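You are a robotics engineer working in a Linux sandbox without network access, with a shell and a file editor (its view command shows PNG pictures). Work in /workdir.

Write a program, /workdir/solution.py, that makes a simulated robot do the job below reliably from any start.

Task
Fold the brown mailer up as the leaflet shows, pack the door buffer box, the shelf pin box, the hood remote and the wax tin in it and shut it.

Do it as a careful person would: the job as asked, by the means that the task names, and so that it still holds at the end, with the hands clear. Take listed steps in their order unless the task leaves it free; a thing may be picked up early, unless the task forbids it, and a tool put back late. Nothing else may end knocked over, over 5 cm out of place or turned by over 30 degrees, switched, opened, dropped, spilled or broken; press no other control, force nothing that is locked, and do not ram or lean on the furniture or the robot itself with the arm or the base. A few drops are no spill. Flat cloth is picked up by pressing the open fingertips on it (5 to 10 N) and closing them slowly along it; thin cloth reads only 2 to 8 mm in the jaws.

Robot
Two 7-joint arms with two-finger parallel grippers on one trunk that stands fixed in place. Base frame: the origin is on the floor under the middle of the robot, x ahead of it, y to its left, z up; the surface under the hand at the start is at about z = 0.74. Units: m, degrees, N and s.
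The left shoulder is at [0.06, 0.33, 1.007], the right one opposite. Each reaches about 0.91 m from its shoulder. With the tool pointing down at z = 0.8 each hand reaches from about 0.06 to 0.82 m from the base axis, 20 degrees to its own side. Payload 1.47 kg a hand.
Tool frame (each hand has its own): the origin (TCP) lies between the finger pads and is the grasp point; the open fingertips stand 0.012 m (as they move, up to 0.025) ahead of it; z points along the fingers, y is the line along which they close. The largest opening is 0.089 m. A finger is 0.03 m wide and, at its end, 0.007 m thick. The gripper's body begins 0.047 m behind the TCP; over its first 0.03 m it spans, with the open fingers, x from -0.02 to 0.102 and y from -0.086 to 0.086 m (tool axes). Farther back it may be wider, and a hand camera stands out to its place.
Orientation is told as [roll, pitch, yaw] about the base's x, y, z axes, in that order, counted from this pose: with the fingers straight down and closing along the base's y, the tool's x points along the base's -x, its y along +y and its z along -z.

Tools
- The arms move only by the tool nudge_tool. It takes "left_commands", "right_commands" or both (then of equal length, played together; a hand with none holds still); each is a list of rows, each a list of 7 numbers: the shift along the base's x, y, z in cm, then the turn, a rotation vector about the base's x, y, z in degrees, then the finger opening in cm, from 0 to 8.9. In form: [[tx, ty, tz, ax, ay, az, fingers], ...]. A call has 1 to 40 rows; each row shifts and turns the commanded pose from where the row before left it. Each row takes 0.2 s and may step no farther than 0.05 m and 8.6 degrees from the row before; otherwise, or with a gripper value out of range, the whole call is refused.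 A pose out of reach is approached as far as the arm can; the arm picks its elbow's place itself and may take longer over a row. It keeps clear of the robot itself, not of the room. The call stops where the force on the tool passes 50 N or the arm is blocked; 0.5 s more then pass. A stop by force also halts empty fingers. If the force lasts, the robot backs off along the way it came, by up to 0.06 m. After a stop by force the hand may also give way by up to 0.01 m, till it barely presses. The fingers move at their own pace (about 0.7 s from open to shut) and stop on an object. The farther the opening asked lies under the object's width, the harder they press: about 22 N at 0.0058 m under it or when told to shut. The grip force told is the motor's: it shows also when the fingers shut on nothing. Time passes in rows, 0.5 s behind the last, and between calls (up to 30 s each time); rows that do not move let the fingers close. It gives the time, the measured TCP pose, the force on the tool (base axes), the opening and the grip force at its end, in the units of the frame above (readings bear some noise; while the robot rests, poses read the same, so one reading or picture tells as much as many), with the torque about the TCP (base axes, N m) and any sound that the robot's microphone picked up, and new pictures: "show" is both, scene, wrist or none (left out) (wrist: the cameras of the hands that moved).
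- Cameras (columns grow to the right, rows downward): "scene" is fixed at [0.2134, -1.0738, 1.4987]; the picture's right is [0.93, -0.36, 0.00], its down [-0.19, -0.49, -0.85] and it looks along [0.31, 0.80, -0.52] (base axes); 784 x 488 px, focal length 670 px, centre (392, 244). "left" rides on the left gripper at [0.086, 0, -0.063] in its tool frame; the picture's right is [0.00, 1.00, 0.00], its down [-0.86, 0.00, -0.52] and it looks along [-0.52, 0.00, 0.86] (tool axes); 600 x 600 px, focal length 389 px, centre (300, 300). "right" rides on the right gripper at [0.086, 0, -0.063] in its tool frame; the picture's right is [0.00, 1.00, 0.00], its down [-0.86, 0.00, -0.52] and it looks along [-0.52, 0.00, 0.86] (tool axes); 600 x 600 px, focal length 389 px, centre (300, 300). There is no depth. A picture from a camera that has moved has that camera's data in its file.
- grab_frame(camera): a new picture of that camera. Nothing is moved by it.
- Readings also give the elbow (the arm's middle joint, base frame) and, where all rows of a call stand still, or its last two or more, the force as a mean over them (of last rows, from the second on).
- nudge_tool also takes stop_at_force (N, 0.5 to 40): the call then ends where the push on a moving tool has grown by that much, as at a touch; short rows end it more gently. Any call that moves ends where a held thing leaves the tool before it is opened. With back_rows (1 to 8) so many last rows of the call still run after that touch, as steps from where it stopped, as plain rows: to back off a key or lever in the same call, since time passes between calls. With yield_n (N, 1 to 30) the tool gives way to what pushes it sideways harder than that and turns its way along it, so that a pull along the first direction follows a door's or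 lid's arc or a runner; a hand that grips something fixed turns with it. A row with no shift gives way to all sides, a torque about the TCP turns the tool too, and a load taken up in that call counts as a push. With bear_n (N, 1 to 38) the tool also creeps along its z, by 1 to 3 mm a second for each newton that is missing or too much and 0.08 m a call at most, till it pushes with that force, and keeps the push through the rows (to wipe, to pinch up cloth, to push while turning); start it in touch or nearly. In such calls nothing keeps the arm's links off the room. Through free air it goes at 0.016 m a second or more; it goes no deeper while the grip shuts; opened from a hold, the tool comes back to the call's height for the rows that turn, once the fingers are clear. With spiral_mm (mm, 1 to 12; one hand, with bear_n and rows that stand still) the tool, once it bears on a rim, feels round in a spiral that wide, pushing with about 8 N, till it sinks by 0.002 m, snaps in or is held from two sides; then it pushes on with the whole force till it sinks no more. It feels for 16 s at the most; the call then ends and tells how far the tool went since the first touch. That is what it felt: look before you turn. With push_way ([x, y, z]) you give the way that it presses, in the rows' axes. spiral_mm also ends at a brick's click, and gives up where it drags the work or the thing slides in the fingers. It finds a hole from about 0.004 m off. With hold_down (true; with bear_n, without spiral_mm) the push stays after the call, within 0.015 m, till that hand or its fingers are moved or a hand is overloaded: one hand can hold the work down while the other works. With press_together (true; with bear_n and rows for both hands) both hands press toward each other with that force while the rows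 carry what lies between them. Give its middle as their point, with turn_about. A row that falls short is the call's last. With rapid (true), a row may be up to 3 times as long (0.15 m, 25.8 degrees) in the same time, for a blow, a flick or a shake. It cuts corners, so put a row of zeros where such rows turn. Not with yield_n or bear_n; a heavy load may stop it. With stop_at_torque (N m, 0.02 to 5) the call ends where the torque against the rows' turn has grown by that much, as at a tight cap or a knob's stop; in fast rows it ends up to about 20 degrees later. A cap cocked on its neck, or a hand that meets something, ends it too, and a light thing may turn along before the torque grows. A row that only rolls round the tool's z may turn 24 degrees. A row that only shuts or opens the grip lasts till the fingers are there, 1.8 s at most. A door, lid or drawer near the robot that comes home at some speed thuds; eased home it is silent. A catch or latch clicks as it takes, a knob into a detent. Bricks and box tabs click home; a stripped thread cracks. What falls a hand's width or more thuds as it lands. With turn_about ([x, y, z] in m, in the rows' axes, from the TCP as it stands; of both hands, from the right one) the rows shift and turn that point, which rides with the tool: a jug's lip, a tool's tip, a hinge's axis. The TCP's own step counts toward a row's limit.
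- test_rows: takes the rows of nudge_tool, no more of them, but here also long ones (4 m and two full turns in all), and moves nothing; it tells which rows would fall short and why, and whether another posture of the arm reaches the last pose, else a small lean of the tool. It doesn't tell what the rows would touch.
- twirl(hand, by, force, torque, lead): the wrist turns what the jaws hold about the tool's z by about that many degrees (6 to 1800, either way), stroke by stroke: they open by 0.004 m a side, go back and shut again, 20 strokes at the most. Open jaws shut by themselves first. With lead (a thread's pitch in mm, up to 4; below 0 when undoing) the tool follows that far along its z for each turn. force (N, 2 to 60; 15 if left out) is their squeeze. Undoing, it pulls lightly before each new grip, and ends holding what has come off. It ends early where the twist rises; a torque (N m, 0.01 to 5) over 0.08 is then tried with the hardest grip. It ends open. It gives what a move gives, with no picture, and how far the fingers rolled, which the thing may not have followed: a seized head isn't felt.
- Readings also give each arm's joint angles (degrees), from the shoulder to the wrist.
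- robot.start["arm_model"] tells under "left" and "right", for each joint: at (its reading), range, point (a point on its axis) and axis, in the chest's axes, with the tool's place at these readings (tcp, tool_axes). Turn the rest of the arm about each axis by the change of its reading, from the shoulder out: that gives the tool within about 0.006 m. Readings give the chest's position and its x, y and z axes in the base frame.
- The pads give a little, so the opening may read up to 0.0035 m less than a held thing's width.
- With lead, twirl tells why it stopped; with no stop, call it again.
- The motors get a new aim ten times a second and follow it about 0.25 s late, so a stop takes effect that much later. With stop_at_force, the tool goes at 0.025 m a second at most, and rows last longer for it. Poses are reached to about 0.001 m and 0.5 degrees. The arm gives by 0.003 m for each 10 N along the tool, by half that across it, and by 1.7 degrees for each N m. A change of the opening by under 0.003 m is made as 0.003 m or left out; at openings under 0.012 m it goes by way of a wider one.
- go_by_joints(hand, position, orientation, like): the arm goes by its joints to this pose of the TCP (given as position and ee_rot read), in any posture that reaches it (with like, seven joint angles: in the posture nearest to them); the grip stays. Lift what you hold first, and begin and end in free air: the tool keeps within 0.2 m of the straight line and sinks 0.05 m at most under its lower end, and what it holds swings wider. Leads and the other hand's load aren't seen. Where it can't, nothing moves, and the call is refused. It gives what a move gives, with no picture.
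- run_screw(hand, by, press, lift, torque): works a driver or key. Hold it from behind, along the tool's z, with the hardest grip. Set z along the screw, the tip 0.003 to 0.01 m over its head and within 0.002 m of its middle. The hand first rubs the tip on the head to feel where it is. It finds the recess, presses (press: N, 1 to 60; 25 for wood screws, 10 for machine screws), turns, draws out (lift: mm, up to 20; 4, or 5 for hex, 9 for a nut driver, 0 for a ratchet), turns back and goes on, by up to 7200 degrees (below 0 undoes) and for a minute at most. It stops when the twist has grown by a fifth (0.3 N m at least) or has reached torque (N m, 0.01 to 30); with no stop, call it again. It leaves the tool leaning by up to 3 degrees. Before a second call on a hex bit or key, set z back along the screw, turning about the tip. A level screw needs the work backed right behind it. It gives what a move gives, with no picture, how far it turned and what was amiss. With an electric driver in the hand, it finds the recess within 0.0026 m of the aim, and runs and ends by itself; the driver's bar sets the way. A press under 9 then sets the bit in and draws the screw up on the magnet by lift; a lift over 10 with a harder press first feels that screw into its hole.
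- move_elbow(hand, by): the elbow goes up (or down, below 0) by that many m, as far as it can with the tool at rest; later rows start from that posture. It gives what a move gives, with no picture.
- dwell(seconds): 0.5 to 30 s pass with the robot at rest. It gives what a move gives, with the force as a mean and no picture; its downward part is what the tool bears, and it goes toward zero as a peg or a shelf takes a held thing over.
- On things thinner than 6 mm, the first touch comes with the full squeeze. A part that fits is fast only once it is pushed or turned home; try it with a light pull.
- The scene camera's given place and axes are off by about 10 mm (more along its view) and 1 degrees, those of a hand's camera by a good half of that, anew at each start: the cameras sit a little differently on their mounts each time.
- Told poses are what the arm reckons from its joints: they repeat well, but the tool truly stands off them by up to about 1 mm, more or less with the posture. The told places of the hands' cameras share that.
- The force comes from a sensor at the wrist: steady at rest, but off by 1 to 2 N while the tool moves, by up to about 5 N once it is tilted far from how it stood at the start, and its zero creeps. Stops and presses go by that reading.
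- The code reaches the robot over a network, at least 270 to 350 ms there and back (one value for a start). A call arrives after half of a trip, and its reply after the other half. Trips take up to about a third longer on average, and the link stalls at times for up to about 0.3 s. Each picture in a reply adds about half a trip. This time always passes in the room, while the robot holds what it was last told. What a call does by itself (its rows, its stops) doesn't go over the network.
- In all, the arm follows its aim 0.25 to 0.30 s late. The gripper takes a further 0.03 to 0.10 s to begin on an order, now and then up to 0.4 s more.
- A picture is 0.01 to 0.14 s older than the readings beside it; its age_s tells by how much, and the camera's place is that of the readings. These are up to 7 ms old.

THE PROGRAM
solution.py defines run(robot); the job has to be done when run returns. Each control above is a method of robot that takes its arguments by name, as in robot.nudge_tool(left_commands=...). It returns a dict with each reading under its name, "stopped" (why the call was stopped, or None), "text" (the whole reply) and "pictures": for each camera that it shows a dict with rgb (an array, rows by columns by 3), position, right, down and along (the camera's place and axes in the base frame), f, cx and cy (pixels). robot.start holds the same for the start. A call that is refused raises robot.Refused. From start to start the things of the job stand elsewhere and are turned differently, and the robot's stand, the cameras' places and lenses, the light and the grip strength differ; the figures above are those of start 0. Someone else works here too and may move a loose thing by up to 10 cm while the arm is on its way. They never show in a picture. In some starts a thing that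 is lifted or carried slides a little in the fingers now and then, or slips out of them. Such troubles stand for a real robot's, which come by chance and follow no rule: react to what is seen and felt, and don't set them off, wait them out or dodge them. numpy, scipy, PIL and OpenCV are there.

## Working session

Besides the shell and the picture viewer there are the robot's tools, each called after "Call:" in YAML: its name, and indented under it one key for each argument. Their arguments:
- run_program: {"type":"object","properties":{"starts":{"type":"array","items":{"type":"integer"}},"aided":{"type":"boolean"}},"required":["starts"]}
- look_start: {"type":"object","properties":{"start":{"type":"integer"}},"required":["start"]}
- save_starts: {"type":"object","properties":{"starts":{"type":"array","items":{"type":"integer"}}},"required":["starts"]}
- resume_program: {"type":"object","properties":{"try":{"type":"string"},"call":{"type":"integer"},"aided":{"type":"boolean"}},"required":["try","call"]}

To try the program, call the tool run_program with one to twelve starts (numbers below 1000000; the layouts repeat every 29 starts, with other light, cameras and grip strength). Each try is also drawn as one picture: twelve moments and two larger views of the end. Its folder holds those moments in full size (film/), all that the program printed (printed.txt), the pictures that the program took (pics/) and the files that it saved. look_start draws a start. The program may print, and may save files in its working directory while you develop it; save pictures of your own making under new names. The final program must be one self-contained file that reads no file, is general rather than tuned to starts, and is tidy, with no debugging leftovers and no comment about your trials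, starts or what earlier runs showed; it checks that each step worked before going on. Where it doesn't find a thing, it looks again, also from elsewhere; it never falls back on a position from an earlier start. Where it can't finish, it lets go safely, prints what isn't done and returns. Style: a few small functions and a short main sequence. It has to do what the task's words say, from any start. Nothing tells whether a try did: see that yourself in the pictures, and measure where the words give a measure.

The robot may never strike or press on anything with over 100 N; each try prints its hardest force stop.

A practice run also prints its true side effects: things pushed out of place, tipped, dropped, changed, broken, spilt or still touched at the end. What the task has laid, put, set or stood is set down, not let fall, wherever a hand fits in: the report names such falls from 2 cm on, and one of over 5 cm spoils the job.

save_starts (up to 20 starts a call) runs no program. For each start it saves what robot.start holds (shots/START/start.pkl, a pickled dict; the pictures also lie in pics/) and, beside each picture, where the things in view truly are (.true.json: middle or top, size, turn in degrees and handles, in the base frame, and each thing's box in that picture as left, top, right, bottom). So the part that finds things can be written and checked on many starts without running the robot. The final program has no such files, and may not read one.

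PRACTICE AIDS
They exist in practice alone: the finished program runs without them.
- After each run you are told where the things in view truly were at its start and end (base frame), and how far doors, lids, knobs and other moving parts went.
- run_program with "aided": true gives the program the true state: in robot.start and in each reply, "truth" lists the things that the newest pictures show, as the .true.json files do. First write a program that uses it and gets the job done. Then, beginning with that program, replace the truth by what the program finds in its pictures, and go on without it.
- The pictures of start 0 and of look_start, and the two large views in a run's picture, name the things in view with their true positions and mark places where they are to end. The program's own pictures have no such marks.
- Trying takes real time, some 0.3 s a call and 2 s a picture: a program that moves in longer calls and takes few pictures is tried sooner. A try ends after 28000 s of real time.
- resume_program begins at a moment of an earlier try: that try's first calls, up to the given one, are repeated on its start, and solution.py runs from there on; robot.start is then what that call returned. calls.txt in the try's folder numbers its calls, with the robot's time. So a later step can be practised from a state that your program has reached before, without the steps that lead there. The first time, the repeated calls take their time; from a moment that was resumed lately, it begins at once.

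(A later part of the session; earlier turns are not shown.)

```bash
cd /workdir; cat src/a_geo.py src/b_see.py
```

```text
"""Fold the roll-end mailer, pack the four things in it and shut it.

Lengths are in mm and angles in degrees. A hand or a side is +1 (left) or -1 (right).
The mailer's own axes are u (toward the lid), v (to its left) and z (up from the table),
with the origin under the middle of its floor.
"""
from collections import namedtuple
from functools import partial
from itertools import permutations

import cv2
import numpy as np
from scipy.spatial.transform import Rotation

LEFT, RIGHT = 1, -1
BOTH = (LEFT, RIGHT)
NAME = {LEFT: 'left', RIGHT: 'right'}
TABLE = 740.0
OPEN = 89
FAR = 680  # from a shoulder; beyond it an upright hand is at the end of its reach
UP = np.array([0.0, 0.0, 1.0])
TOOL_DOWN = np.diag([-1.0, 1.0, -1.0])
ramp = np.interp


class Failed(Exception):
    """A step did not work and cannot be made good."""


# ---------------------------------------------------------------- geometry

def sin(a):
    return np.sin(np.radians(a))


def cos(a):
    return np.cos(np.radians(a))


def wrap(a, low=-180):
    return (a - low) % 360 + low


def vec(*parts):
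    return np.array(parts, float)


def level(azimuth):
    return vec(cos(azimuth), sin(azimuth), 0)


def azimuth_of(d):
    return np.degrees(np.arctan2(d[1], d[0]))


def rot(axis, angle):
    axis = np.asarray(axis, float)
    return Rotation.from_rotvec(axis / np.linalg.norm(axis) * angle, degrees=True).as_matrix()


def turn_of(matrix):
    return Rotation.from_matrix(matrix).as_rotvec(degrees=True)


def span(a, b, step):
    return np.linspace(a, b, int(abs(b - a) / step) + 2)


def attitude(camera, lean=0, toward=0):
    """Fingers down, the hand's camera at an azimuth, its body leaning toward another."""
    return rot(level(toward + 90), lean) @ rot(UP, camera - 180) @ TOOL_DOWN


def leaning(camera, lean):
    """The same with the lean as a level vector."""
    return attitude(camera, np.linalg.norm(lean), azimuth_of(lean))


def lean_of(axes):
    """The lean of an attitude as a level vector."""
    return level(azimuth_of(-axes[:, 2])) * np.degrees(np.arccos(min(-axes[2, 2], 1)))


def roll_of(h, axes):
    """The camera's azimuth, mirrored for the left hand, in the range that the wrist can pass through."""
    upright = leaning(180, lean_of(axes)).T @ axes
    return wrap(-h * (180 - azimuth_of(upright[:, 0])), -145)


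def tip_length(width):
    """How far the fingertips stand ahead of the TCP at this opening."""
    return np.sqrt(55 ** 2 - (width / 2 - 9) ** 2) - 29.9


class Pose(namedtuple('Pose', 'at axes width')):
    """A hand's TCP and axes in the base frame, and its opening."""

    def shifted(self, by):
        return self._replace(at=self.at + by)

    def at_height(self, z):
        return self._replace(at=vec(*self.at[:2], TABLE + z))

    def opened(self, width):
        return self._replace(width=width)


class Frame:
    """A place and turn on the table."""

    def __init__(self, x, y, yaw):
        self.x, self.y, self.yaw = x, y, yaw
        self.origin, self.axes = vec(x, y, TABLE), rot(UP, yaw)

    def world(self, p):
        return self.origin + np.asarray(p, float) @ self.axes.T

    def local(self, p):
        return (p - self.origin) @ self.axes

    def pose(self, p, axes, width=0, finger=None):
        """The pose with the middle of the fingertips at p, or else the lowest corner
        of the pad that lies in the direction `finger`."""
        tip = vec(0, 0, tip_length(width))
        if finger is not None:
            tip[0] = -15 * np.clip(axes[2, 0] / 0.15, -1, 1)
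            tip[1] = width / 2 * np.sign(axes[:, 1] @ finger)
        return Pose(self.world(p - axes @ tip), self.axes @ axes, width)


BASE = Frame(0, 0, 0)


# ---------------------------------------------------------------- the things

def mailer_panels():
    """name: (parent, point on its crease, direction away from the crease, outline when flat)"""
    def both_sides(half):
        return half + [(u, -v) for u, v in half[::-1]]

    panels = {
        'floor': (None, (59, 0), (-1, 0), both_sides([(-59, 98.3), (59, 98.3)])),
        'front': ('floor', (-59, 0), (-1, 0),
                  both_sides([(-110, 2), (-113, 8), (-121, 11), (-121, 95), (-59, 95)])),
        'back': ('floor', (59, 0), (1, 0), both_sides([(59, 95), (122, 95)])),
        'lid': ('back', (122, 0), (1, 0), both_sides([(122, 87), (237, 87)])),
        'tuck': ('lid', (237, 0), (1, 0), both_sides([(237, 82.5), (275, 82.5), (288.5, 76.5), (294.3, 62)])),
    }
    ear = [(61, 95), (119.5, 95), (117.5, 125), (104.5, 149.5), (61, 149.5)]
    wing = [(125, 86.5), (132, 104), (144, 120), (159, 133), (178, 141), (212, 141), (230, 86.5)]
    for s in BOTH:
        for name, parent, outline in (
                ('front ear', 'front', [(-u, v) for u, v in ear]), ('back ear', 'back', ear),
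                ('wing', 'lid', wing),
                ('outer', 'floor', [(-60, 98.3), (60, 98.3), (60, 161.4), (-60, 161.4)]),
                ('top', ('outer', s), [(-57, 161.4), (57, 161.4), (57, 168.1), (-57, 168.1)]),
                ('inner', ('top', s), [(-56.5, 168.1), (56.5, 168.1), (53.5, 230), (-53.5, 230)])):
            panels[name, s] = (parent, (0, s * outline[0][1]), (0, s), [(u, s * v) for u, v in outline])
    return panels


PANELS = mailer_panels()
MIDDLE = vec(55, 0, 0)  # of the flat blank


class Slab:
    """An upright prism, with points along the rims of its two faces."""

    def __init__(self, outline, height):
        outline = np.array(outline, float)
        if cv2.contourArea(outline.astype('f4'), oriented=True) < 0:
            outline = outline[::-1]
        self.corners = np.array([[[*p, z] for p in outline] for z in (0, height)])
        points, outward = [], []
        for a, b in zip(outline, np.roll(outline, -1, 0)):
            count = max(int(np.linalg.norm(b - a) / 4), 1)
            for k in (np.arange(count) + 0.5) / count:
                points += [[*(a + (b - a) * k), z] for z in (0, height)]
                outward += 2 * [vec(b[1] - a[1], a[0] - b[0], 0) / np.linalg.norm(b - a)]
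        self.points, self.outward = np.array(points), np.array(outward)
        self.faces = np.outer(np.sign(self.points[:, 2] - height / 2), UP)


class Mailer:
    """The mailer's place and the angles of its creases."""
    slabs = {name: Slab(panel[3], 3) for name, panel in PANELS.items()}

    def __init__(self, frame, folds=()):
        self.frame, self.folds = frame, {**dict.fromkeys(PANELS, 0.0), **dict(folds)}

    def parts(self):
        """(slab, axes, origin) of each panel in the base frame."""
        placed = {None: (self.frame.axes, self.frame.origin)}
        for name, (parent, crease, away, _) in PANELS.items():
            axes, origin = placed[parent]
            crease, fold = vec(*crease, 1.5), rot((away[1], -away[0], 0), self.folds[name])
            placed[name] = axes @ fold, origin + axes @ (crease - fold @ crease)
        return [(self.slabs[name], *placed[name]) for name in PANELS]


# A thing's top is painted in patches: (x, y, length, width, corner radius, log of its colour over the table's).
Kind = namedtuple('Kind', 'height patches')
KINDS = {
    'door buffer box': Kind(17, [(0, 0, 66, 44, 0, (0.54, 0.5, 0.45)), (0, -5, 66, 2, 0, (-0.2, 0, -0.1)),
                                 (16.5, -14, 21, 9, 0, (0, 0, 0)), (-1, 8, 54, 5, 0, (0.3, 0.33, 0.28))]),
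    'hood remote': Kind(16, [(0, 0, 78, 36, 4, (-0.7, -0.7, -0.7)), (-27, 0, 6, 20, 0, (-0.1, -0.1, -0.1)),
                             *[(x, 0, 10.5, 10.5, 5.2, (0.2, 0.2, 0.2)) for x in (-15, -1.3, 12.5)],
                             (26.5, 0, 10.5, 10.5, 5.2, (-0.5, 0, -0.5))]),
    'shelf pin box': Kind(18, [(0, 0, 40, 62, 0, (-0.5, -0.2, 0.17)), (-5, 0, 2, 62, 0, (0.3, 0.3, 0.35)),
                               (-13, -16, 11, 22, 0, (0.25, 0.22, 0.22)), (7.5, 0, 6, 50, 0, (0.1, 0.15, 0.3))]),
    'wax tin': Kind(18, [(0, 0, 48, 48, 24, (0.2, -0.46, -0.6))]),
}


class Thing:
    """One of the things to pack. Its length lies along the frame's first axis; it is taken across its width."""

    def __init__(self, name, frame, floor=0):
        self.name, self.frame, self.floor = name, frame, floor
        self.length, self.width = KINDS[name].patches[0][2:4]
        self.round = self.length == self.width

    def parts(self):
        corners = [(1, 1), (-1, 1), (-1, -1), (1, -1)] * vec(self.length, self.width) / 2
        return [(Slab(corners, KINDS[self.name].height), self.frame.axes, self.frame.origin)]


# ---------------------------------------------------------------- seeing

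FINGERS_IN_VIEW = np.array([[(0, 430), (90, 372), (165, 372), (165, 475), (95, 600), (0, 600)],
                            [(600, 430), (510, 372), (435, 372), (435, 475), (505, 600), (600, 600)]])
BODY_IN_VIEW = 552  # from this row on


class Camera:
    """What has been learnt about a hand camera: the error of its told mounting and its colour cast."""

    def __init__(self):
        self.error = np.zeros(7)
        self.gain = None


class View:
    """A hand camera's picture, taken with open fingers."""

    def __init__(self, picture, camera):
        self.camera = camera
        self.place = np.array(picture['position']) * 1000
        self.axes = np.array([picture['right'], picture['down'], picture['along']], float)
        self.focal, self.centre = picture['f'], vec(picture['cx'], picture['cy']) - 0.5
        self.clear = np.ones(picture['rgb'].shape[:2], np.uint8)
        cv2.fillPoly(self.clear, FINGERS_IN_VIEW, 0)
        self.clear[BODY_IN_VIEW:] = 0
        rgb = cv2.GaussianBlur(picture['rgb'].astype('f4'), (0, 0), 0.8)
        if camera.gain is None:
            camera.gain = self.grey_balance(rgb)
        rgb = rgb * camera.gain + 13
        self.brown = (rgb[..., 0] - rgb[..., 2]) / rgb.sum(2)
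        self.card = np.float32(self.clear * np.where(self.brown > CARD_TINT, 1, -1))
        self.colours = np.log(rgb / np.median(rgb[self.clear > 0]))
        self.trust = np.minimum(cv2.distanceTransform(np.pad(self.clear, 1), cv2.DIST_L2, 3)[1:-1, 1:-1], 30) ** 2

    def grey_balance(self, rgb):
        """Channel gains that make the table grey."""
        grid = np.mgrid[480:800:8, -450:450:8].reshape(2, -1).T
        at = self.project(BASE.world(np.c_[grid, 0 * grid[:, 0]]))
        colours = sample(rgb, at[sample(self.clear, at) > 0]) + 1
        colours = colours[colours.sum(1) > 0.5 * np.median(colours.sum(1))]
        warmth = (colours[:, 0] - colours[:, 2]) / colours.sum(1)
        grey = np.median(colours[warmth < np.percentile(warmth, 10) + 0.06], 0)
        return (grey.mean() / grey).astype('f4')

    def project(self, points, error=None):
        error = self.camera.error if error is None else error
        p = (points - self.place) @ self.axes.T - error[:3]
        p = p @ Rotation.from_rotvec(error[3:6], degrees=True).as_matrix()
        return self.centre + self.focal * (1 + error[6] / 100) * p[..., :2] / np.maximum(p[..., 2:], 10)

    def shape_of(self, thing):
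        """The mask of the thing as it would look from here."""
        mask = np.zeros_like(self.clear)
        for slab, axes, origin in thing.parts():
            faces = np.rint(self.project(slab.corners @ axes.T + origin) * 16).astype('i4')
            sides = np.stack([faces[0], faces[1], np.roll(faces[1], 1, 0), np.roll(faces[0], 1, 0)], 1)
            for polygon in (*faces, *sides):
                cv2.fillPoly(mask, [polygon], 1, shift=4)
        return mask

    def from_above(self, image, chart, z):
        """The image redrawn on the chart, for what lies at this height."""
        return sample(image, self.project(chart.points + UP * z))

    def weight(self, chart, z):
        """How well each cell of the chart is seen."""
        return self.from_above(self.trust, chart, z) * (300 / np.linalg.norm(chart.points - self.place, axis=2)) ** 4


def sample(image, at):
    """The image's values at these (column, row) places; 0 outside of it."""
    shape = at.shape[:-1]
    grid = at.reshape(-1, shape[-1] if len(shape) > 1 else 1, 2).astype('f4')
    return cv2.remap(image, grid, None, cv2.INTER_LINEAR).reshape(shape + image.shape[2:])


class Chart:
    """A raster on the table with x along its columns and y along its rows."""

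    def __init__(self, low, high, step):
        self.low, self.step = vec(*low), step
        y, x = np.mgrid[low[1]:high[1]:step, low[0]:high[0]:step]
        self.points = BASE.world(np.dstack([x, y, 0 * x]))

    def cells(self, points):
        return (np.asarray(points)[..., :2] - self.low) / self.step

    def footprint(self, thing):
        mask = np.zeros(self.points.shape[:2], np.uint8)
        for slab, axes, origin in thing.parts():
            cv2.fillPoly(mask, [np.rint(self.cells(slab.corners[0] @ axes.T + origin)).astype('i4')], 1)
        return mask


def around(frame, radius, step):
    return Chart((frame.x - radius, frame.y - radius), (frame.x + radius + 1, frame.y + radius + 1), step)


DESK = Chart((200, -760), (1040, 760), 3)
CARD_TINT = 0.115
SHADED_TABLE = vec(-0.2, -0.2, -0.2)
SHADED_CARD = vec(-0.4, -0.65, -0.95)
HUES = np.float32([(0.3, 0.3, 0.3), (1, 0, -1), (-0.7, 1.4, -0.7)]).T


def rim_points(thing):
    """The points on the thing's rims, and the normals of the two surfaces that meet at each."""
    return [np.vstack(each) for each in zip(*[
        (slab.points @ axes.T + origin, slab.outward @ axes.T, slab.faces @ axes.T)
        for slab, axes, origin in thing.parts()])]


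def find_rim(view, thing, reach):
    """Where the picture shows the thing's outline, within `reach` pixels of where it is expected:
    the rim points' numbers, their normals, the places found along those, and the share found."""
    points, outward, faces = rim_points(thing)
    at, sight = view.project(points), view.place - points
    along = view.project(points + np.cross(faces, outward)) - at
    normal = along[:, ::-1] * (1, -1) / (np.linalg.norm(along, axis=1)[:, None] + 1e-9)
    mask = view.shape_of(thing)
    covered = lambda d: sample(mask, at + d * normal) > 0
    normal[covered(2.5)] *= -1
    keep = np.sum(outward * sight, 1) * np.sum(faces * sight, 1) < 0
    keep &= ~covered(2) & ~covered(4) & ~covered(0.6 * reach) & covered(-3)
    for d in (-reach - 3, 0, reach + 3):
        keep &= sample(view.clear, at + d * normal) > 0
    index = np.flatnonzero(keep)
    if not len(index):
        return index, normal[index], np.zeros(0), 0
    offsets = np.arange(-reach - 2.5, reach + 2.6, 0.5)
    line = sample(view.brown, at[index, None] + offsets[:, None] * normal[index, None])
    step = (line[:, :-10] + line[:, 2:-8] + line[:, 4:-6] - line[:, 6:-4] - line[:, 8:-2] - line[:, 10:]) / 3
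    a, b, c = step[:, :-2], step[:, 1:-1], step[:, 2:]
    peaks = b * (b >= a) * (b >= c) * (b > 0.045) * np.exp(-0.5 * (offsets[6:-6] / reach) ** 2)
    places = offsets[6:-6] + 0.25 * (a - c) / np.minimum(a - 2 * b + c, -1e-9)
    found, good = places[np.arange(len(index)), peaks.argmax(1)], peaks.max(1) > 0
    index = index[good]
    return index, normal[index], np.sum(at[index] * normal[index], 1) + found[good], len(good)


def fit(views, make, start, spread, reaches=(20, 12, 7, 4, 3), calibrate=False):
    """Adjust the numbers from which `make` builds a thing till its outline matches the pictures,
    and with `calibrate` the cameras' errors too. Gives the numbers and the share of the outline seen."""
    cameras = list(dict.fromkeys(view.camera for view in views)) if calibrate else []
    count = len(start)
    x = np.concatenate([start] + [camera.error for camera in cameras])
    prior = np.concatenate([start] + [np.zeros(7)] * len(cameras))
    spread = np.concatenate([spread] + [(5, 5, 5, 0.6, 0.6, 0.6, 1)] * len(cameras))

    def misses(x, rims):
        errors = {camera: x[count + 7 * i:][:7] for i, camera in enumerate(cameras)}
        points = rim_points(make(x[:count]))[0]
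        return np.concatenate([np.sum(view.project(points[index], errors.get(view.camera)) * normal, 1) - found
                               for view, (index, normal, found, _) in zip(views, rims)])

    for reach in reaches:
        rims = [find_rim(view, make(x[:count]), reach) for view in views]
        miss = misses(x, rims)
        slope = np.array([(misses(x + 0.01 * d, rims) - miss) / 0.01 for d in np.eye(len(x))]).T
        change = np.zeros(len(x))
        for scale in (reach / 2, reach / 3, reach / 4, reach / 4):
            weighted = slope.T / (1 + ((miss + slope @ change) / scale) ** 2) ** 2 / 9
            change = -np.linalg.solve(weighted @ slope + np.diag(spread ** -2.0),
                                      weighted @ miss + (x - prior) / spread ** 2)
        x = x + change
        for i, camera in enumerate(cameras):
            camera.error = x[count + 7 * i:][:7]
    return x[:count], np.sum(abs(misses(x, rims)) < 2) / max(sum(rim[3] for rim in rims), 1)


def search_mailer(views, folds):
    """The mailer's rough place anywhere on the table, from the card that lies flat."""
    votes = sum(view.from_above(view.card, DESK, 3) for view in views).clip(-1, 1)
    stamp = around(BASE, 321, DESK.step)
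    votes = np.pad(votes, len(stamp.points) // 2)
    best = -np.inf, None
    for yaw in range(-180, 180, 4):
        inside = stamp.footprint(Mailer(Frame(0, 0, yaw), folds)).astype('f4')
        score = cv2.matchTemplate(votes, 2 * inside - cv2.dilate(inside, np.ones((15, 15))), cv2.TM_CCORR)
        if score.max() > best[0]:
            best = score.max(), Frame(*DESK.points[np.unravel_index(score.argmax(), score.shape)][:2], yaw)
    return Mailer(best[1], folds)


def overlap(views, mailer):
    """How many more of the pixels that the mailer would cover are card than are not."""
    return sum(np.sum(view.card[view.shape_of(mailer) > 0]) for view in views)


def slide_mailer(views, mailer):
    """The mailer shifted and turned, step by step, for as long as it covers more card."""
    score = overlap(views, mailer)
    for size in (32, 16, 8, 4):
        better = True
        while better:
            better = False
            for x, y, yaw in np.vstack([np.eye(3), -np.eye(3)]) * (size, size, size / 3):
                moved = Mailer(Frame(mailer.frame.x + x, mailer.frame.y + y, mailer.frame.yaw + yaw), mailer.folds)
                if (gained := overlap(views, moved)) > score + 50:
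                    mailer, score, better = moved, gained, True
    return mailer


def choose_folds(views, mailer, choices):
    """The mailer with that choice of crease angles which covers most card; in doubt the first."""
    mailers = [Mailer(mailer.frame, {**mailer.folds, **choice}) for choice in choices]
    scores = [overlap(views, each) + 250 * (each is mailers[0]) for each in mailers]
    return mailers[np.argmax(scores)]


def fit_mailer(views, mailer, loose=(), **options):
    """The mailer moved, and its loose creases turned, to match the pictures; and how well it does."""
    def make(x):
        return Mailer(Frame(*x[:3]), {**mailer.folds, **dict(zip(loose, x[3:]))})

    f = mailer.frame
    x, seen = fit(views, make, [f.x, f.y, f.yaw] + [mailer.folds[name] for name in loose],
                  [30, 30, 10] + [10] * len(loose), **options)
    return make(x), seen


def bare_table(views):
    """The cells of DESK that show the grey table top."""
    votes = 0
    for view in views:
        seen = view.from_above(view.clear, DESK, 0) > 0
        colours = view.from_above(view.colours, DESK, 0)
        grey, light = seen & (np.ptp(colours, axis=2) < 0.15), colours.mean(2)
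        votes = votes + 2 * (grey & (light > np.percentile(light[grey], 85) - 0.95)) - 1 * seen
    bare = cv2.morphologyEx(np.uint8(votes > 0), cv2.MORPH_OPEN, np.ones((3, 3)))
    _, labels, sizes, _ = cv2.connectedComponentsWithStats(bare)
    return (labels > 0) & (sizes[labels, cv2.CC_STAT_AREA] > 1000)


def near_edge(bare):
    """A frame on the table's near edge, straight ahead of the robot and facing inward."""
    rows = np.flatnonzero(bare.any(1))
    x, y = DESK.points[rows, bare[rows].argmax(1), :2].T
    lines = [(x[i] - slope * y[i], slope) for i in range(0, len(x), 4) for slope in np.arange(-0.3, 0.3, 0.005)]
    start, slope = max(lines, key=lambda line: np.sum(abs(x - line[0] - line[1] * y) < 5))
    on = abs(x - start - slope * y) < 7
    slope, start = np.polyfit(y[on], x[on], 1)
    return Frame(start - DESK.step / 2, 0, -azimuth_of((1, slope)))


def mosaic(views, chart, z):
    """The log colours of what lies at this height, mostly from the nearest views."""
    total, weights = 0, 1e-9
    for view in views:
        weight = view.weight(chart, z)[..., None]
        total, weights = total + weight * view.from_above(view.colours, chart, z), weights + weight
    return np.float32(total / weights)


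def painted(name, yaw, step, ground, slant):
    """The thing seen from above on a ground of that colour, its sides reaching as far as `slant`;
    and how far each cell lies outside of it."""
    def distance(patch, shift=0):
        x, y, length, width, radius, _ = patch
        out = abs(Frame(0, 0, yaw).local(points - shift)[..., :2] - (x, y)) - (length / 2, width / 2) + radius
        return np.linalg.norm(np.maximum(out, 0), axis=2) + np.minimum(out.max(2), 0) - radius

    points, patches = around(BASE, 60, step).points, KINDS[name].patches
    outside = np.min([distance(patches[0], k * slant) for k in np.linspace(0, 1, 5)], 0)
    picture = np.zeros(points.shape) + ground
    sides = (outside + 0.5, vec(*patches[0][5]) - 0.45)
    for cells, colour in [sides] + [(distance(each), each[5]) for each in patches]:
        picture += np.clip(0.5 - cells / max(step, 2), 0, 1)[..., None] * (colour - picture)
    return np.float32(picture @ HUES), outside


def edges_of(image):
    """The image's gradients, all of much the same strength, so that shadows count for little."""
    slopes = np.dstack(np.gradient(cv2.GaussianBlur(image, (0, 0), 1), axis=(0, 1)))
    return slopes / (np.linalg.norm(slopes, axis=2, keepdims=True) + 0.03)


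def correlation(image, picture, mask):
    """For each cell of the image, how well what lies round it correlates with the masked picture."""
    mask = np.float32(mask / mask.sum())
    picture = picture - np.tensordot(mask, picture)
    shared = sum(cv2.filter2D(image[..., c], -1, mask * picture[..., c]) for c in range(image.shape[2]))
    varied = cv2.filter2D(np.sum(image ** 2, 2), -1, mask) - np.sum(cv2.filter2D(image, -1, mask) ** 2, 2)
    return shared / np.sqrt((abs(varied) + 0.005) * np.tensordot(mask, picture ** 2).sum())


def matches(name, views, chart, yaws, floor, slant=0 * UP):
    """Yield the frames where the painted thing is most like the pictures, and how much."""
    image, scores = mosaic(views, chart, floor + KINDS[name].height) @ HUES, []
    edges = edges_of(image)
    for yaw in yaws:
        picture, outside = painted(name, yaw, chart.step, SHADED_CARD if floor else SHADED_TABLE, slant)
        score = correlation(image, picture, outside < 6)
        if slant.any():
            score = 0.4 * score + 0.6 * correlation(edges, edges_of(picture), outside < 3)
        scores.append(score)
    scores, turns = np.max(scores, 0), np.argmax(scores, 0)
    for _ in range(4):
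        cell = np.unravel_index(scores.argmax(), scores.shape)
        yield Frame(*chart.points[cell][:2], yaws[turns[cell]]), scores[cell]
        scores[np.linalg.norm(chart.points - chart.points[cell], axis=2) < 40] = -1


def search_thing(name, views, chart, floor=0, least=0.55):
    """The thing, searched for coarsely on the chart and then finely, or None if it is not seen."""
    height, no_turn, found = KINDS[name].height, name == 'wax tin', []
    for rough, _ in matches(name, views, chart, [0] if no_turn else np.arange(0, 360, 12), floor):
        yaws = [0] if no_turn else rough.yaw + np.add.outer((0, 180), np.arange(-12, 13, 2)).ravel()
        for view in sorted(views, key=lambda view: -view.weight(around(rough, 36, 12), floor + height).min())[:2]:
            sight = view.place - rough.origin
            found.append(next(matches(name, [view], around(rough, 64, 1), yaws, floor,
                                      sight * (1, 1, 0) * height / sight[2])))
        if max(score for _, score in found) > 0.62:
            break
    frame, score = max(found, key=lambda each: each[1])
    return Thing(name, frame, floor) if score > least else None
```

```bash
cd /workdir; cat src/c_bot.py src/d_scene.py
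```

```text
# ---------------------------------------------------------------- the robot

def shoulder(h):
    return vec(60, 330 * h, 1007)


def outward(h, point):
    return level(azimuth_of(point - shoulder(h)))


def fill_in(poses, step, turn):
    """The poses after the first, with more between them where they lie too far apart for a row."""
    path = []
    for a, b in zip(poses, poses[1:]):
        twist = turn_of(b.axes @ a.axes.T)
        count = max(1, int(np.ceil(max(np.linalg.norm(b.at - a.at) / step, np.linalg.norm(twist) / turn) - 1e-6)))
        path += [Pose(a.at + (b.at - a.at) * k, Rotation.from_rotvec(twist * k, degrees=True).as_matrix() @ a.axes,
                      a.width + (b.width - a.width) * k) for k in np.arange(1, count + 1) / count]
    return path


def row(a, b):
    return np.r_[(b.at - a.at) / 10, turn_of(b.axes @ a.axes.T), np.clip(b.width, 0, OPEN) / 10].tolist()


def swing(h, start, goal):
    """The way between two poses on which the wrist rolls the way round that it can."""
    rolls, leans = (np.array(part) for part in zip(*[(roll_of(h, p.axes), lean_of(p.axes)) for p in (start, goal)]))
    return [Pose(start.at + (goal.at - start.at) * k, leaning(-h * (rolls @ (1 - k, k)), (1 - k, k) @ leans),
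                 goal.width) for k in np.linspace(0, 1, int(np.ptp(rolls) / 90) + 2)[1:]]


class Bot:
    """The robot in mm, with the pose that each hand was last told."""

    def __init__(self, robot):
        self.robot, self.reply = robot, robot.start
        self.cameras = {h: Camera() for h in BOTH}
        self.aim = {h: self.pose(h) for h in BOTH}
        self.bearing = {}  # the force of a hand that holds the work down

    def read(self, h, name):
        return np.array(self.reply[f'{NAME[h]}_{name}'])

    def pose(self, h):
        axes = Rotation.from_euler('xyz', self.read(h, 'ee_rot'), degrees=True).as_matrix() @ TOOL_DOWN
        return Pose(self.read(h, 'position') * 1000, axes, min(float(self.read(h, 'width')) * 1000, OPEN))

    def force(self, h):
        return self.read(h, 'contact_force')

    def tip(self, h):
        at, axes, width = self.pose(h)
        return at + axes[:, 2] * tip_length(width)

    def aim_here(self, h):
        self.aim[h] = self.pose(h).opened(self.aim[h].width)

    def fell_short(self, h):
        pose, aim = self.pose(h), self.aim[h]
        return (np.linalg.norm(pose.at - aim.at) > 5 + np.linalg.norm(self.force(h))
                or np.linalg.norm(turn_of(pose.axes @ aim.axes.T)) > 4)

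    def move_both(self, ways, step=35, turn=7, **options):
        """Lead each hand through its poses. Tells whether they got to the end."""
        paths = {h: fill_in([self.aim[h], *way], step, turn) for h, way in ways.items()}
        count = max(map(len, paths.values()))
        self.bearing = {h: force for h, force in self.bearing.items() if h not in ways}
        for first in range(0, count, 40):
            rows = {}
            for h, path in paths.items():
                poses = [self.aim[h]] + [path[min(i, len(path) - 1)] for i in range(first, min(first + 40, count))]
                rows[NAME[h] + '_commands'], self.aim[h] = list(map(row, poses, poses[1:])), poses[-1]
            self.reply = self.robot.nudge_tool(**rows, **options)
            short = [h for h in paths if self.reply['stopped'] or 'bear_n' not in options and self.fell_short(h)]
            for h in paths if 'bear_n' in options else short:
                self.aim_here(h)
            if short:
                self.bear_again()
                return False
        return True

    def move(self, h, *way, **options):
        return self.move_both({h: way}, **options)

    def shift(self, h, by, **options):
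        return self.move(h, self.aim[h].shifted(by), **options)

    def grip(self, h, width):
        self.move(h, self.aim[h].opened(width))
        return self.pose(h).width

    def travel(self, stops):
        """Take each hand through free air by way of its stops. Tells whether they got there."""
        ways = {h: [pose for a, b in zip([self.aim[h], *way], way) for pose in swing(h, a, b)]
                for h, way in stops.items()}
        arrived = self.move_both(ways, turn=8.4)
        for h in stops:
            if np.linalg.norm(self.pose(h).at - self.aim[h].at) > 1.8:  # the robot has dropped a part of some move
                self.aim_here(h)
        return arrived

    def jump(self, h, pose):
        """Go to the pose by the joints, with the elbow high and well away from the other arm."""
        angles = Rotation.from_matrix(pose.axes @ TOOL_DOWN).as_euler('xyz', degrees=True)
        like = [5, -10, 0, 110, 0, 75, 10 - roll_of(h, pose.axes)]
        try:
            self.reply = self.robot.go_by_joints(hand=NAME[h], position=(pose.at / 1000).tolist(),
                                                 orientation=angles.tolist(), like=like)
            self.aim_here(h)
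        except self.robot.Refused:
            self.travel({h: [pose]})

    def view(self, h):
        return View(self.robot.grab_frame(camera=NAME[h])['pictures'][NAME[h]], self.cameras[h])

    def touch(self, h, pose):
        """Lower the hand past the pose till it touches. Tells how high above the pose that was."""
        self.move(h, pose.shifted(6 * UP))
        self.move(h, pose.shifted(-8 * UP), step=1.5, stop_at_force=2.5)
        return self.pose(h).at[2] - pose.at[2]

    def bear(self, h, force):
        """Press down and keep pressing, making up for the way the arm gives outward."""
        give = 0.33 * force * outward(h, self.aim[h].at)
        self.move(h, *[self.aim[h].shifted(-k * give) for k in (0, 0.2, 0.5, 0.75, 0.9, 1, 1, 1, 1, 1)],
                  bear_n=force, hold_down=True, push_way=[0, 0, -1])
        self.bearing[h] = force

    def bear_again(self):
        """A hard stop of one hand makes the other give up its hold."""
        for h, force in list(self.bearing.items()):
            if self.force(h)[2] < force / 2:
                self.aim_here(h)
                self.bear(h, force)

    def hold(self, h, pose, force):
        self.touch(h, pose)
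        self.bear(h, force)

    def let_up(self, hands, height):
        """Ease off what the hands press on, and lift them."""
        goals, ways = {h: self.pose(h).opened(self.aim[h].width).shifted(height * UP) for h in hands}, {}
        for h in hands:
            ease = max(self.force(h)[2], 0) * (0.33 * outward(h, self.aim[h].at) + UP / 1.5)
            ways[h] = [self.aim[h].shifted(k * ease) for k in (0.25, 0.5, 0.75, 1, 1)]
        self.move_both(ways)
        for _ in range(3):
            for h in hands:
                self.aim_here(h)
            if self.move_both({h: [goal] for h, goal in goals.items()}, step=12):
                return


def pressed(h, pose, depth):
    """The aim that presses down at the pose, making up for the way the arm gives outward."""
    return pose.shifted(-depth * (UP + 0.45 * outward(h, pose.at)))


# ---------------------------------------------------------------- keeping track

# Where the right hand looks from: its fingertips, its camera's azimuth and its lean toward that.
SURVEY = [((395, -230, 410), 165, 12), ((620, -170, 280), 0, 0), ((560, -114, 305), -90, 0)]
OTHER_LOOKS = [((560, -420, 300), -90, 0), ((640, -300, 300), 180, 0), ((480, -380, 280), 0, 0)]


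def look_poses(look):
    (x, y, z), camera, lean = look
    return {h: BASE.pose((x, -h * y, z), attitude(-h * camera, lean, -h * camera), OPEN) for h in BOTH}


def both_views(bot):
    """Pictures from both hands, which are in free air. An elbow that has wandered off is brought back first."""
    for h in BOTH:
        if abs(bot.read(h, 'joint angles')[2]) > 20:
            bot.jump(h, bot.aim[h])
    return [bot.view(h) for h in BOTH]


def views_from(bot, poses):
    high = {h: bot.aim[h].at_height(max(bot.aim[h].at[2] - TABLE, 260)) for h in poses}
    bot.travel({h: [high[h], pose] for h, pose in poses.items()})
    return both_views(bot)


def park(bot, frame, cameras, height=130, width=None):
    """Take the hands up and out beside the mailer, and turn their cameras to these azimuths there."""
    stops = {}
    for h, camera in cameras.items():
        aim = bot.aim[h]
        goal = Pose(frame.world((-15, h * 255, height)), frame.axes @ attitude(camera),
                    aim.width if width is None else width)
        risen = aim.at_height(max(aim.at[2] - TABLE, 130))
        stops[h] = [risen, risen._replace(at=vec(*goal.at[:2], risen.at[2]),
                                          axes=attitude(-h * roll_of(h, aim.axes))), goal]
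    bot.travel(stops)


def any_angle(name, expected, most=110):
    """Choices for a crease: the expected angle first."""
    return [{name: angle} for angle in (expected, *range(0, most + 1, 8))]


class Scene:
    """What is known of the table, the mailer and the things."""

    def __init__(self, bot):
        self.bot = bot
        for h, pose in look_poses(SURVEY[0]).items():
            bot.grip(h, OPEN)
            bot.jump(h, pose)
        views = []
        for look in SURVEY + OTHER_LOOKS:
            views += views_from(bot, look_poses(look))
            if len(views) >= 2 * len(SURVEY):
                self.mailer, seen = fit_mailer(views, search_mailer(views, {}), calibrate=True,
                                               reaches=(24, 16, 10, 6, 4, 3, 3))
                self.things = {name: search_thing(name, views, DESK) for name in KINDS}
                if seen > 0.5 and all(self.things.values()):
                    break
        else:
            raise Failed('the mailer and the four things were not all found')
        bare = bare_table(views)
        self.edge = near_edge(bare)
        covered = sum(DESK.footprint(each) for each in (self.mailer, *self.things.values()))
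        self.table = bare | (distance_from(covered) < 25) & (self.edge.local(DESK.points)[..., 0] > 0)
        self.goal = work_place(self)

    @property
    def frame(self):
        return self.mailer.frame

    @property
    def folds(self):
        return self.mailer.folds

    @property
    def is_box(self):
        return self.folds['outer', LEFT] > 80

    def check(self, *choices):
        """Look at the mailer from both sides; measure its place, and its creases among these choices."""
        height = 340 if self.is_box else 250
        for turn in (0, 45, -45):
            beside = Frame(*self.frame.world(MIDDLE / 2)[:2], self.edge.yaw)
            park(self.bot, beside, {h: h * (90 + turn) for h in BOTH}, height, OPEN)
            views = both_views(self.bot)
            mailer = Mailer(self.frame, {**self.folds, **{k: v for each in choices for k, v in each[0].items()}})
            for _ in range(3):
                for each in choices:
                    mailer = choose_folds(views, mailer, each)
                loose = [name for name, angle in mailer.folds.items() if angle]
                mailer, seen = fit_mailer(views, slide_mailer(views, mailer), loose)
            if seen > 0.4:
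                self.mailer = mailer
                return seen
        raise Failed('the mailer is not as it should be')

    def in_box(self, thing):
        u, v, _ = self.frame.local(thing.frame.origin)
        return abs(u) < 50 and abs(v) < 85 and self.is_box

    def search(self, name, likely=None):
        """Look for a thing from one place after another; a faint match counts only if there is no other."""
        for look in SURVEY[::-1] + OTHER_LOOKS:
            views = views_from(self.bot, look_poses(look))
            for other, thing in self.things.items():
                if other != name and not thing.floor:
                    self.things[other] = search_thing(other, views, around(thing.frame, 180, 3)) or thing
            thing = search_thing(name, views, DESK)
            if thing:
                likely = Thing(name, thing.frame, 3 * self.in_box(thing))
                break
        if likely is None:
            raise Failed(f'the {name} was not found')
        self.things[name] = likely
        self.check()


def distance_from(mask):
    return cv2.distanceTransform(np.uint8(mask == 0), cv2.DIST_L2, 5) * DESK.step


def until(done, step, what, tries=3):
    """Repeat the step till it is seen to be done."""
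    for _ in range(tries):
        if done():
            return
        step()
    if not done():
        raise Failed(f'{what} did not work')
```

```bash
cd /workdir; cat src/e_things.py
```

```text
# ---------------------------------------------------------------- handling the things

LANE = 280  # this far beside the mailer's middle a hand can turn without meeting the standing lid


def reach_of(h, point):
    return np.linalg.norm((point - shoulder(h))[..., :2], axis=-1)


def side_of(scene, thing):
    return LEFT if thing.frame.y > scene.frame.world(MIDDLE)[1] else RIGHT


def grasp_of(h, thing, height=4):
    """The pose that takes the thing: across its width, or leaning back from it where it lies far off."""
    at = thing.frame.origin
    away, lean = azimuth_of(at - shoulder(h)), ramp(reach_of(h, at), [FAR, 700, 820, 860], [0, 10, 26, 34])
    if thing.round:
        camera, width = away if lean else h * 90, thing.width
    elif lean:
        quarters = round((away - thing.frame.yaw) / 90)
        camera, width = thing.frame.yaw + 90 * quarters, (thing.width, thing.length)[quarters % 2]
        lean /= np.sqrt(cos(camera - away))
    else:
        camera, width = -h * (-135 + (-h * thing.frame.yaw + 135) % 180), thing.width
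    return BASE.pose(vec(*at[:2], thing.floor + height + 13 * sin(lean)), attitude(camera, lean, camera + 180), width)


def lane(scene, h, pose, height):
    """The pose moved out beside the mailer, where the hand passes the standing lid."""
    u, v, _ = scene.frame.local(pose.at)
    if scene.folds['back'] > 45:
        v = h * max(h * v, LANE)
    return pose._replace(at=scene.frame.world((u, v, height)))


def crowded(scene, thing):
    """Whether the thing lies too near the box or its lid for the hand to take it."""
    u, v, _ = scene.frame.local(thing.frame.origin)
    return scene.folds['back'] > 45 and (np.hypot(u - 59, max(abs(v) - 141, 0)) < 108 or abs(u) < 90 and abs(v) < 185)


def hemmed_in(scene, h, thing):
    """Whether another thing lies where a finger has to come down."""
    _, axes, width = grasp_of(h, thing)
    fingers = thing.frame.origin + [axes @ (x, s * (width / 2 + 18), 0) for x in (-9, 9) for s in BOTH]
    return any((abs(other.frame.local(fingers)[:, :2]) < vec(other.length, other.width) / 2 + 8).all(1).any()
               for other in scene.things.values() if other is not thing)


def hover_over(bot, scene, h, name):
    """Go over the thing and look at it, till it is seen where it was expected. Tells whether it was."""
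    for height in (140, 70, 70, 70):
        before = scene.things[name]
        if crowded(scene, before):
            break
        hover = grasp_of(h, before).opened(OPEN).shifted(height * UP)
        bot.travel({h: [lane(scene, h, hover, 170), hover] if height > 70 else [hover]})
        thing = search_thing(name, [bot.view(h)], around(before.frame, 180, 3))
        if thing is None:
            break
        scene.things[name] = thing
        if height == 70 and np.linalg.norm(thing.frame.origin - before.frame.origin) < 15:
            return True
    return False


def leave(bot, scene, h):
    """Take the empty hand up from a thing on the table and back beside the mailer."""
    risen = bot.aim[h].at_height(170)
    bot.travel({h: [risen, lane(scene, h, risen, 170)]})


def slide(bot, h, thing, by, attitudes):
    """Slide the thing under a fingertip that bears lightly on its top, from one attitude to another."""
    middle = BASE.local(thing.frame.origin) + (thing.floor + KINDS[thing.name].height + 4) * UP
    top, end = BASE.pose(middle, attitudes[0]), BASE.pose(middle + by, attitudes[1])
    bot.move(h, top.at_height(bot.aim[h].at[2] - TABLE), top.shifted(70 * UP))
    if bot.move(h, top.shifted(8 * UP), stop_at_force=3):
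        height = bot.touch(h, top)
        bot.move(h, *4 * [bot.aim[h]], end.shifted(height * UP), step=6, turn=3, bear_n=4, push_way=[0, 0, -1])
    bot.let_up([h], 110)


def pull_out(bot, scene, h, thing):
    """Draw a thing away from the box, the hand leaning clear of the wall and the wing."""
    frame = scene.frame
    u, v, _ = frame.local(thing.frame.origin)
    park(bot, frame, {h: h * 90}, 190, 0)
    slide(bot, h, thing, frame.axes @ (0, h * (LANE - 15) - v, 0),
          2 * [frame.axes @ attitude(h * 90, 25, h * (105 if u < 59 else 70))])


def draw_apart(bot, scene, h, thing):
    """Slide a thing away from a neighbour that leaves the fingers no room."""
    spot = free_spot(scene, h, thing, work_zone(scene.frame, scene.goal))
    slide(bot, h, thing, spot - thing.frame.origin, 2 * [grasp_of(h, thing).axes])


def close_on(bot, h, grasp):
    """Come down round a thing and grip it. Tells whether the fingers hold something of its width."""
    wide = grasp.opened(min(grasp.width + 24, OPEN))
    bot.travel({h: [wide.shifted(28 * UP)]})
    if bot.move(h, wide, step=5, stop_at_force=8) and abs(bot.grip(h, grasp.width - 7) - grasp.width + 1) < 3.5:
        return True
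    bot.grip(h, wide.width)
    return False


def pick(bot, scene, name, height=4):
    """Close a hand on the thing. Gives that hand and the thing as it lay."""
    for _ in range(6):
        h = side_of(scene, scene.things[name])
        if crowded(scene, scene.things[name]):
            pull_out(bot, scene, h, scene.things[name])
        elif hover_over(bot, scene, h, name):
            thing = scene.things[name]
            if hemmed_in(scene, h, thing):
                draw_apart(bot, scene, h, thing)
            elif close_on(bot, h, grasp_of(h, thing, height)):
                return h, thing
        leave(bot, scene, h)
        scene.search(name)
    raise Failed(f'the {name} could not be taken')


def holds(bot, h):
    return bot.pose(h).width > bot.aim[h].width + 2


def lower(bot, h, pose):
    """Lower what the hand holds till it stands. Tells how high above the pose that was."""
    bot.move(h, pose.shifted(-5 * UP), step=4, stop_at_force=3)
    return bot.pose(h).at[2] - pose.at[2]


def room_for(thing, blocked):
    """For each cell of DESK, how far the thing would lie from the blocked cells if it were there."""
    stamp = around(BASE, 48, DESK.step).footprint(Thing(thing.name, Frame(0, 0, thing.frame.yaw)))
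    return distance_from(cv2.dilate(np.uint8(blocked), stamp))


def free_spot(scene, h, thing, zone):
    """The nearest place on the hand's side where the thing is out of the way and easy to take."""
    others = sum(DESK.footprint(other) for other in scene.things.values() if other.name != thing.name)
    room = np.min([room_for(thing, zone) - 11, room_for(thing, ~scene.table), room_for(thing, others) - 12,
                   FAR - 10 - reach_of(h, DESK.points), h * scene.goal.local(DESK.points)[..., 1]], 0)
    if room.max() <= 0:
        raise Failed(f'there is no room for the {thing.name}')
    way = np.linalg.norm(DESK.points - thing.frame.origin, axis=2)
    cost = np.where(room > 0, way - 30 * np.minimum(room, 19), np.inf)
    return DESK.points[np.unravel_index(cost.argmin(), cost.shape)]


def put_aside(bot, scene, h, thing, zone):
    """Carry the thing that the hand has closed on to a free spot."""
    name, spot = thing.name, free_spot(scene, h, thing, zone)
    goal = bot.aim[h].shifted(spot - thing.frame.origin)
    if bot.move(h, bot.aim[h].shifted(24 * UP), goal.shifted(24 * UP), goal.shifted(8 * UP), step=25) and holds(bot, h):
        lower(bot, h, goal)
    bot.grip(h, min(goal.width + 27, OPEN))
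    bot.shift(h, 40 * UP)
    scene.things[name] = Thing(name, Frame(*(spot + bot.aim[h].at - goal.at)[:2], thing.frame.yaw))
    found = hover_over(bot, scene, h, name)
    leave(bot, scene, h)
    if not found:
        scene.search(name)


def in_the_way(scene, zone):
    """The names of the things that lie in the zone or too far off."""
    return [name for name, thing in scene.things.items() if not thing.floor and (
        distance_from(zone)[DESK.footprint(thing) > 0].min() < 7
        or reach_of(side_of(scene, thing), thing.frame.origin) > FAR)]


def clear_away(bot, scene, goal):
    zone = work_zone(scene.frame, goal)
    until(lambda: not in_the_way(scene, zone),
          lambda: put_aside(bot, scene, *pick(bot, scene, in_the_way(scene, zone)[0]), zone), 'making room', 10)


# ---------------------------------------------------------------- bringing the blank to the table's edge

CREEP = 1.2  # fingertips that drag the card go this much farther than it does


def work_place(scene):
    """Where the blank is folded: square to the table, its front wall over the edge and its lid in reach."""
    edge = scene.edge
    u = np.clip(510 - edge.x, 52, 95)
    right_end = edge.local(DESK.points[scene.table])[:, 1].min()
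    v = np.clip(edge.local(scene.frame.origin)[1], max(right_end + LANE + 65, -60), 50)
    return Frame(*edge.world((u, min(v, ramp(edge.x + u, [490, 510, 540], [50, 0, -100])), 0))[:2], edge.yaw)


def stroke(frame, goal, share=1.0):
    """Where the blank is after this share of one stroke toward the goal."""
    yaw = frame.yaw + share * np.clip(wrap(goal.yaw - frame.yaw), -50, 50)
    middle = (1 - share) * frame.world(MIDDLE) + share * goal.world(MIDDLE)
    return Frame(*(middle - rot(UP, yaw) @ MIDDLE)[:2], yaw)


def work_zone(frame, goal):
    """The cells of DESK that the blank sweeps on its way, and those that the hands need round it."""
    u, v, _ = np.moveaxis(goal.local(DESK.points), 2, 0)
    zone = (abs(u) < 35) & (abs(v) < 320) | (abs(u - 255) < 60) & (abs(v + 130) < 40)
    zone |= np.hypot(u - 59, np.maximum(abs(v) - 141, 0)) < 85
    for _ in range(4):
        for share in np.linspace(0, 1, 20):
            zone |= DESK.footprint(Mailer(stroke(frame, goal, share))) > 0
        frame = stroke(frame, goal)
    return zone


def in_place(scene):
    u, v, _ = scene.goal.local(scene.frame.origin)
    return -8 < u < 6 and abs(v) < 10 and abs(wrap(scene.frame.yaw - scene.goal.yaw)) < 2.5


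def drag_points(scene):
    """For each hand the middle of a small flap that stays on the table, in reach and well to its side."""
    frames = [stroke(scene.frame, scene.goal, share) for share in (0, CREEP / 2, CREEP)]
    spots = [vec(u, s * v, 0) for u, v in ((-90, 120), (0, 130), (0, 198), (90, 120), (185, 112)) for s in BOTH]

    def margin(pair):
        left, right = (np.array([frame.world(spot) for frame in frames]) for spot in pair)
        return min(*(left - right)[:, 1] / 2 - 80, *scene.edge.local(np.r_[left, right])[:, 0],
                   *730 - reach_of(LEFT, left), *730 - reach_of(RIGHT, right))

    return dict(zip(BOTH, max(permutations(spots, 2), key=margin)))


def drag(bot, scene):
    """Slide the blank under two fingertips by one stroke."""
    clear_away(bot, scene, scene.goal)
    points = drag_points(scene)

    def pose(h, share, z=0):
        point = stroke(scene.frame, scene.goal, share).world(points[h])
        return BASE.pose(BASE.local(point) + (z + 7) * UP, attitude(h * 90, 15, h * 100))

    bot.travel({h: [pose(h, 0).at_height(bot.aim[h].at[2] - TABLE), pose(h, 0, 20)] for h in BOTH})
    heights = {h: bot.touch(h, pose(h, 0)) for h in BOTH}
    count = int(max(np.linalg.norm(pose(h, CREEP).at - pose(h, 0).at) for h in BOTH) / 7) + 2
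    shares = [0, 0, 0, 0, *np.linspace(0, CREEP, min(count, 35))]
    bot.move_both({h: [pose(h, k, heights[h]) for k in shares] for h in BOTH}, bear_n=9)
    bot.let_up(BOTH, 60)
    scene.mailer = Mailer(stroke(scene.frame, scene.goal))
    scene.check()
```

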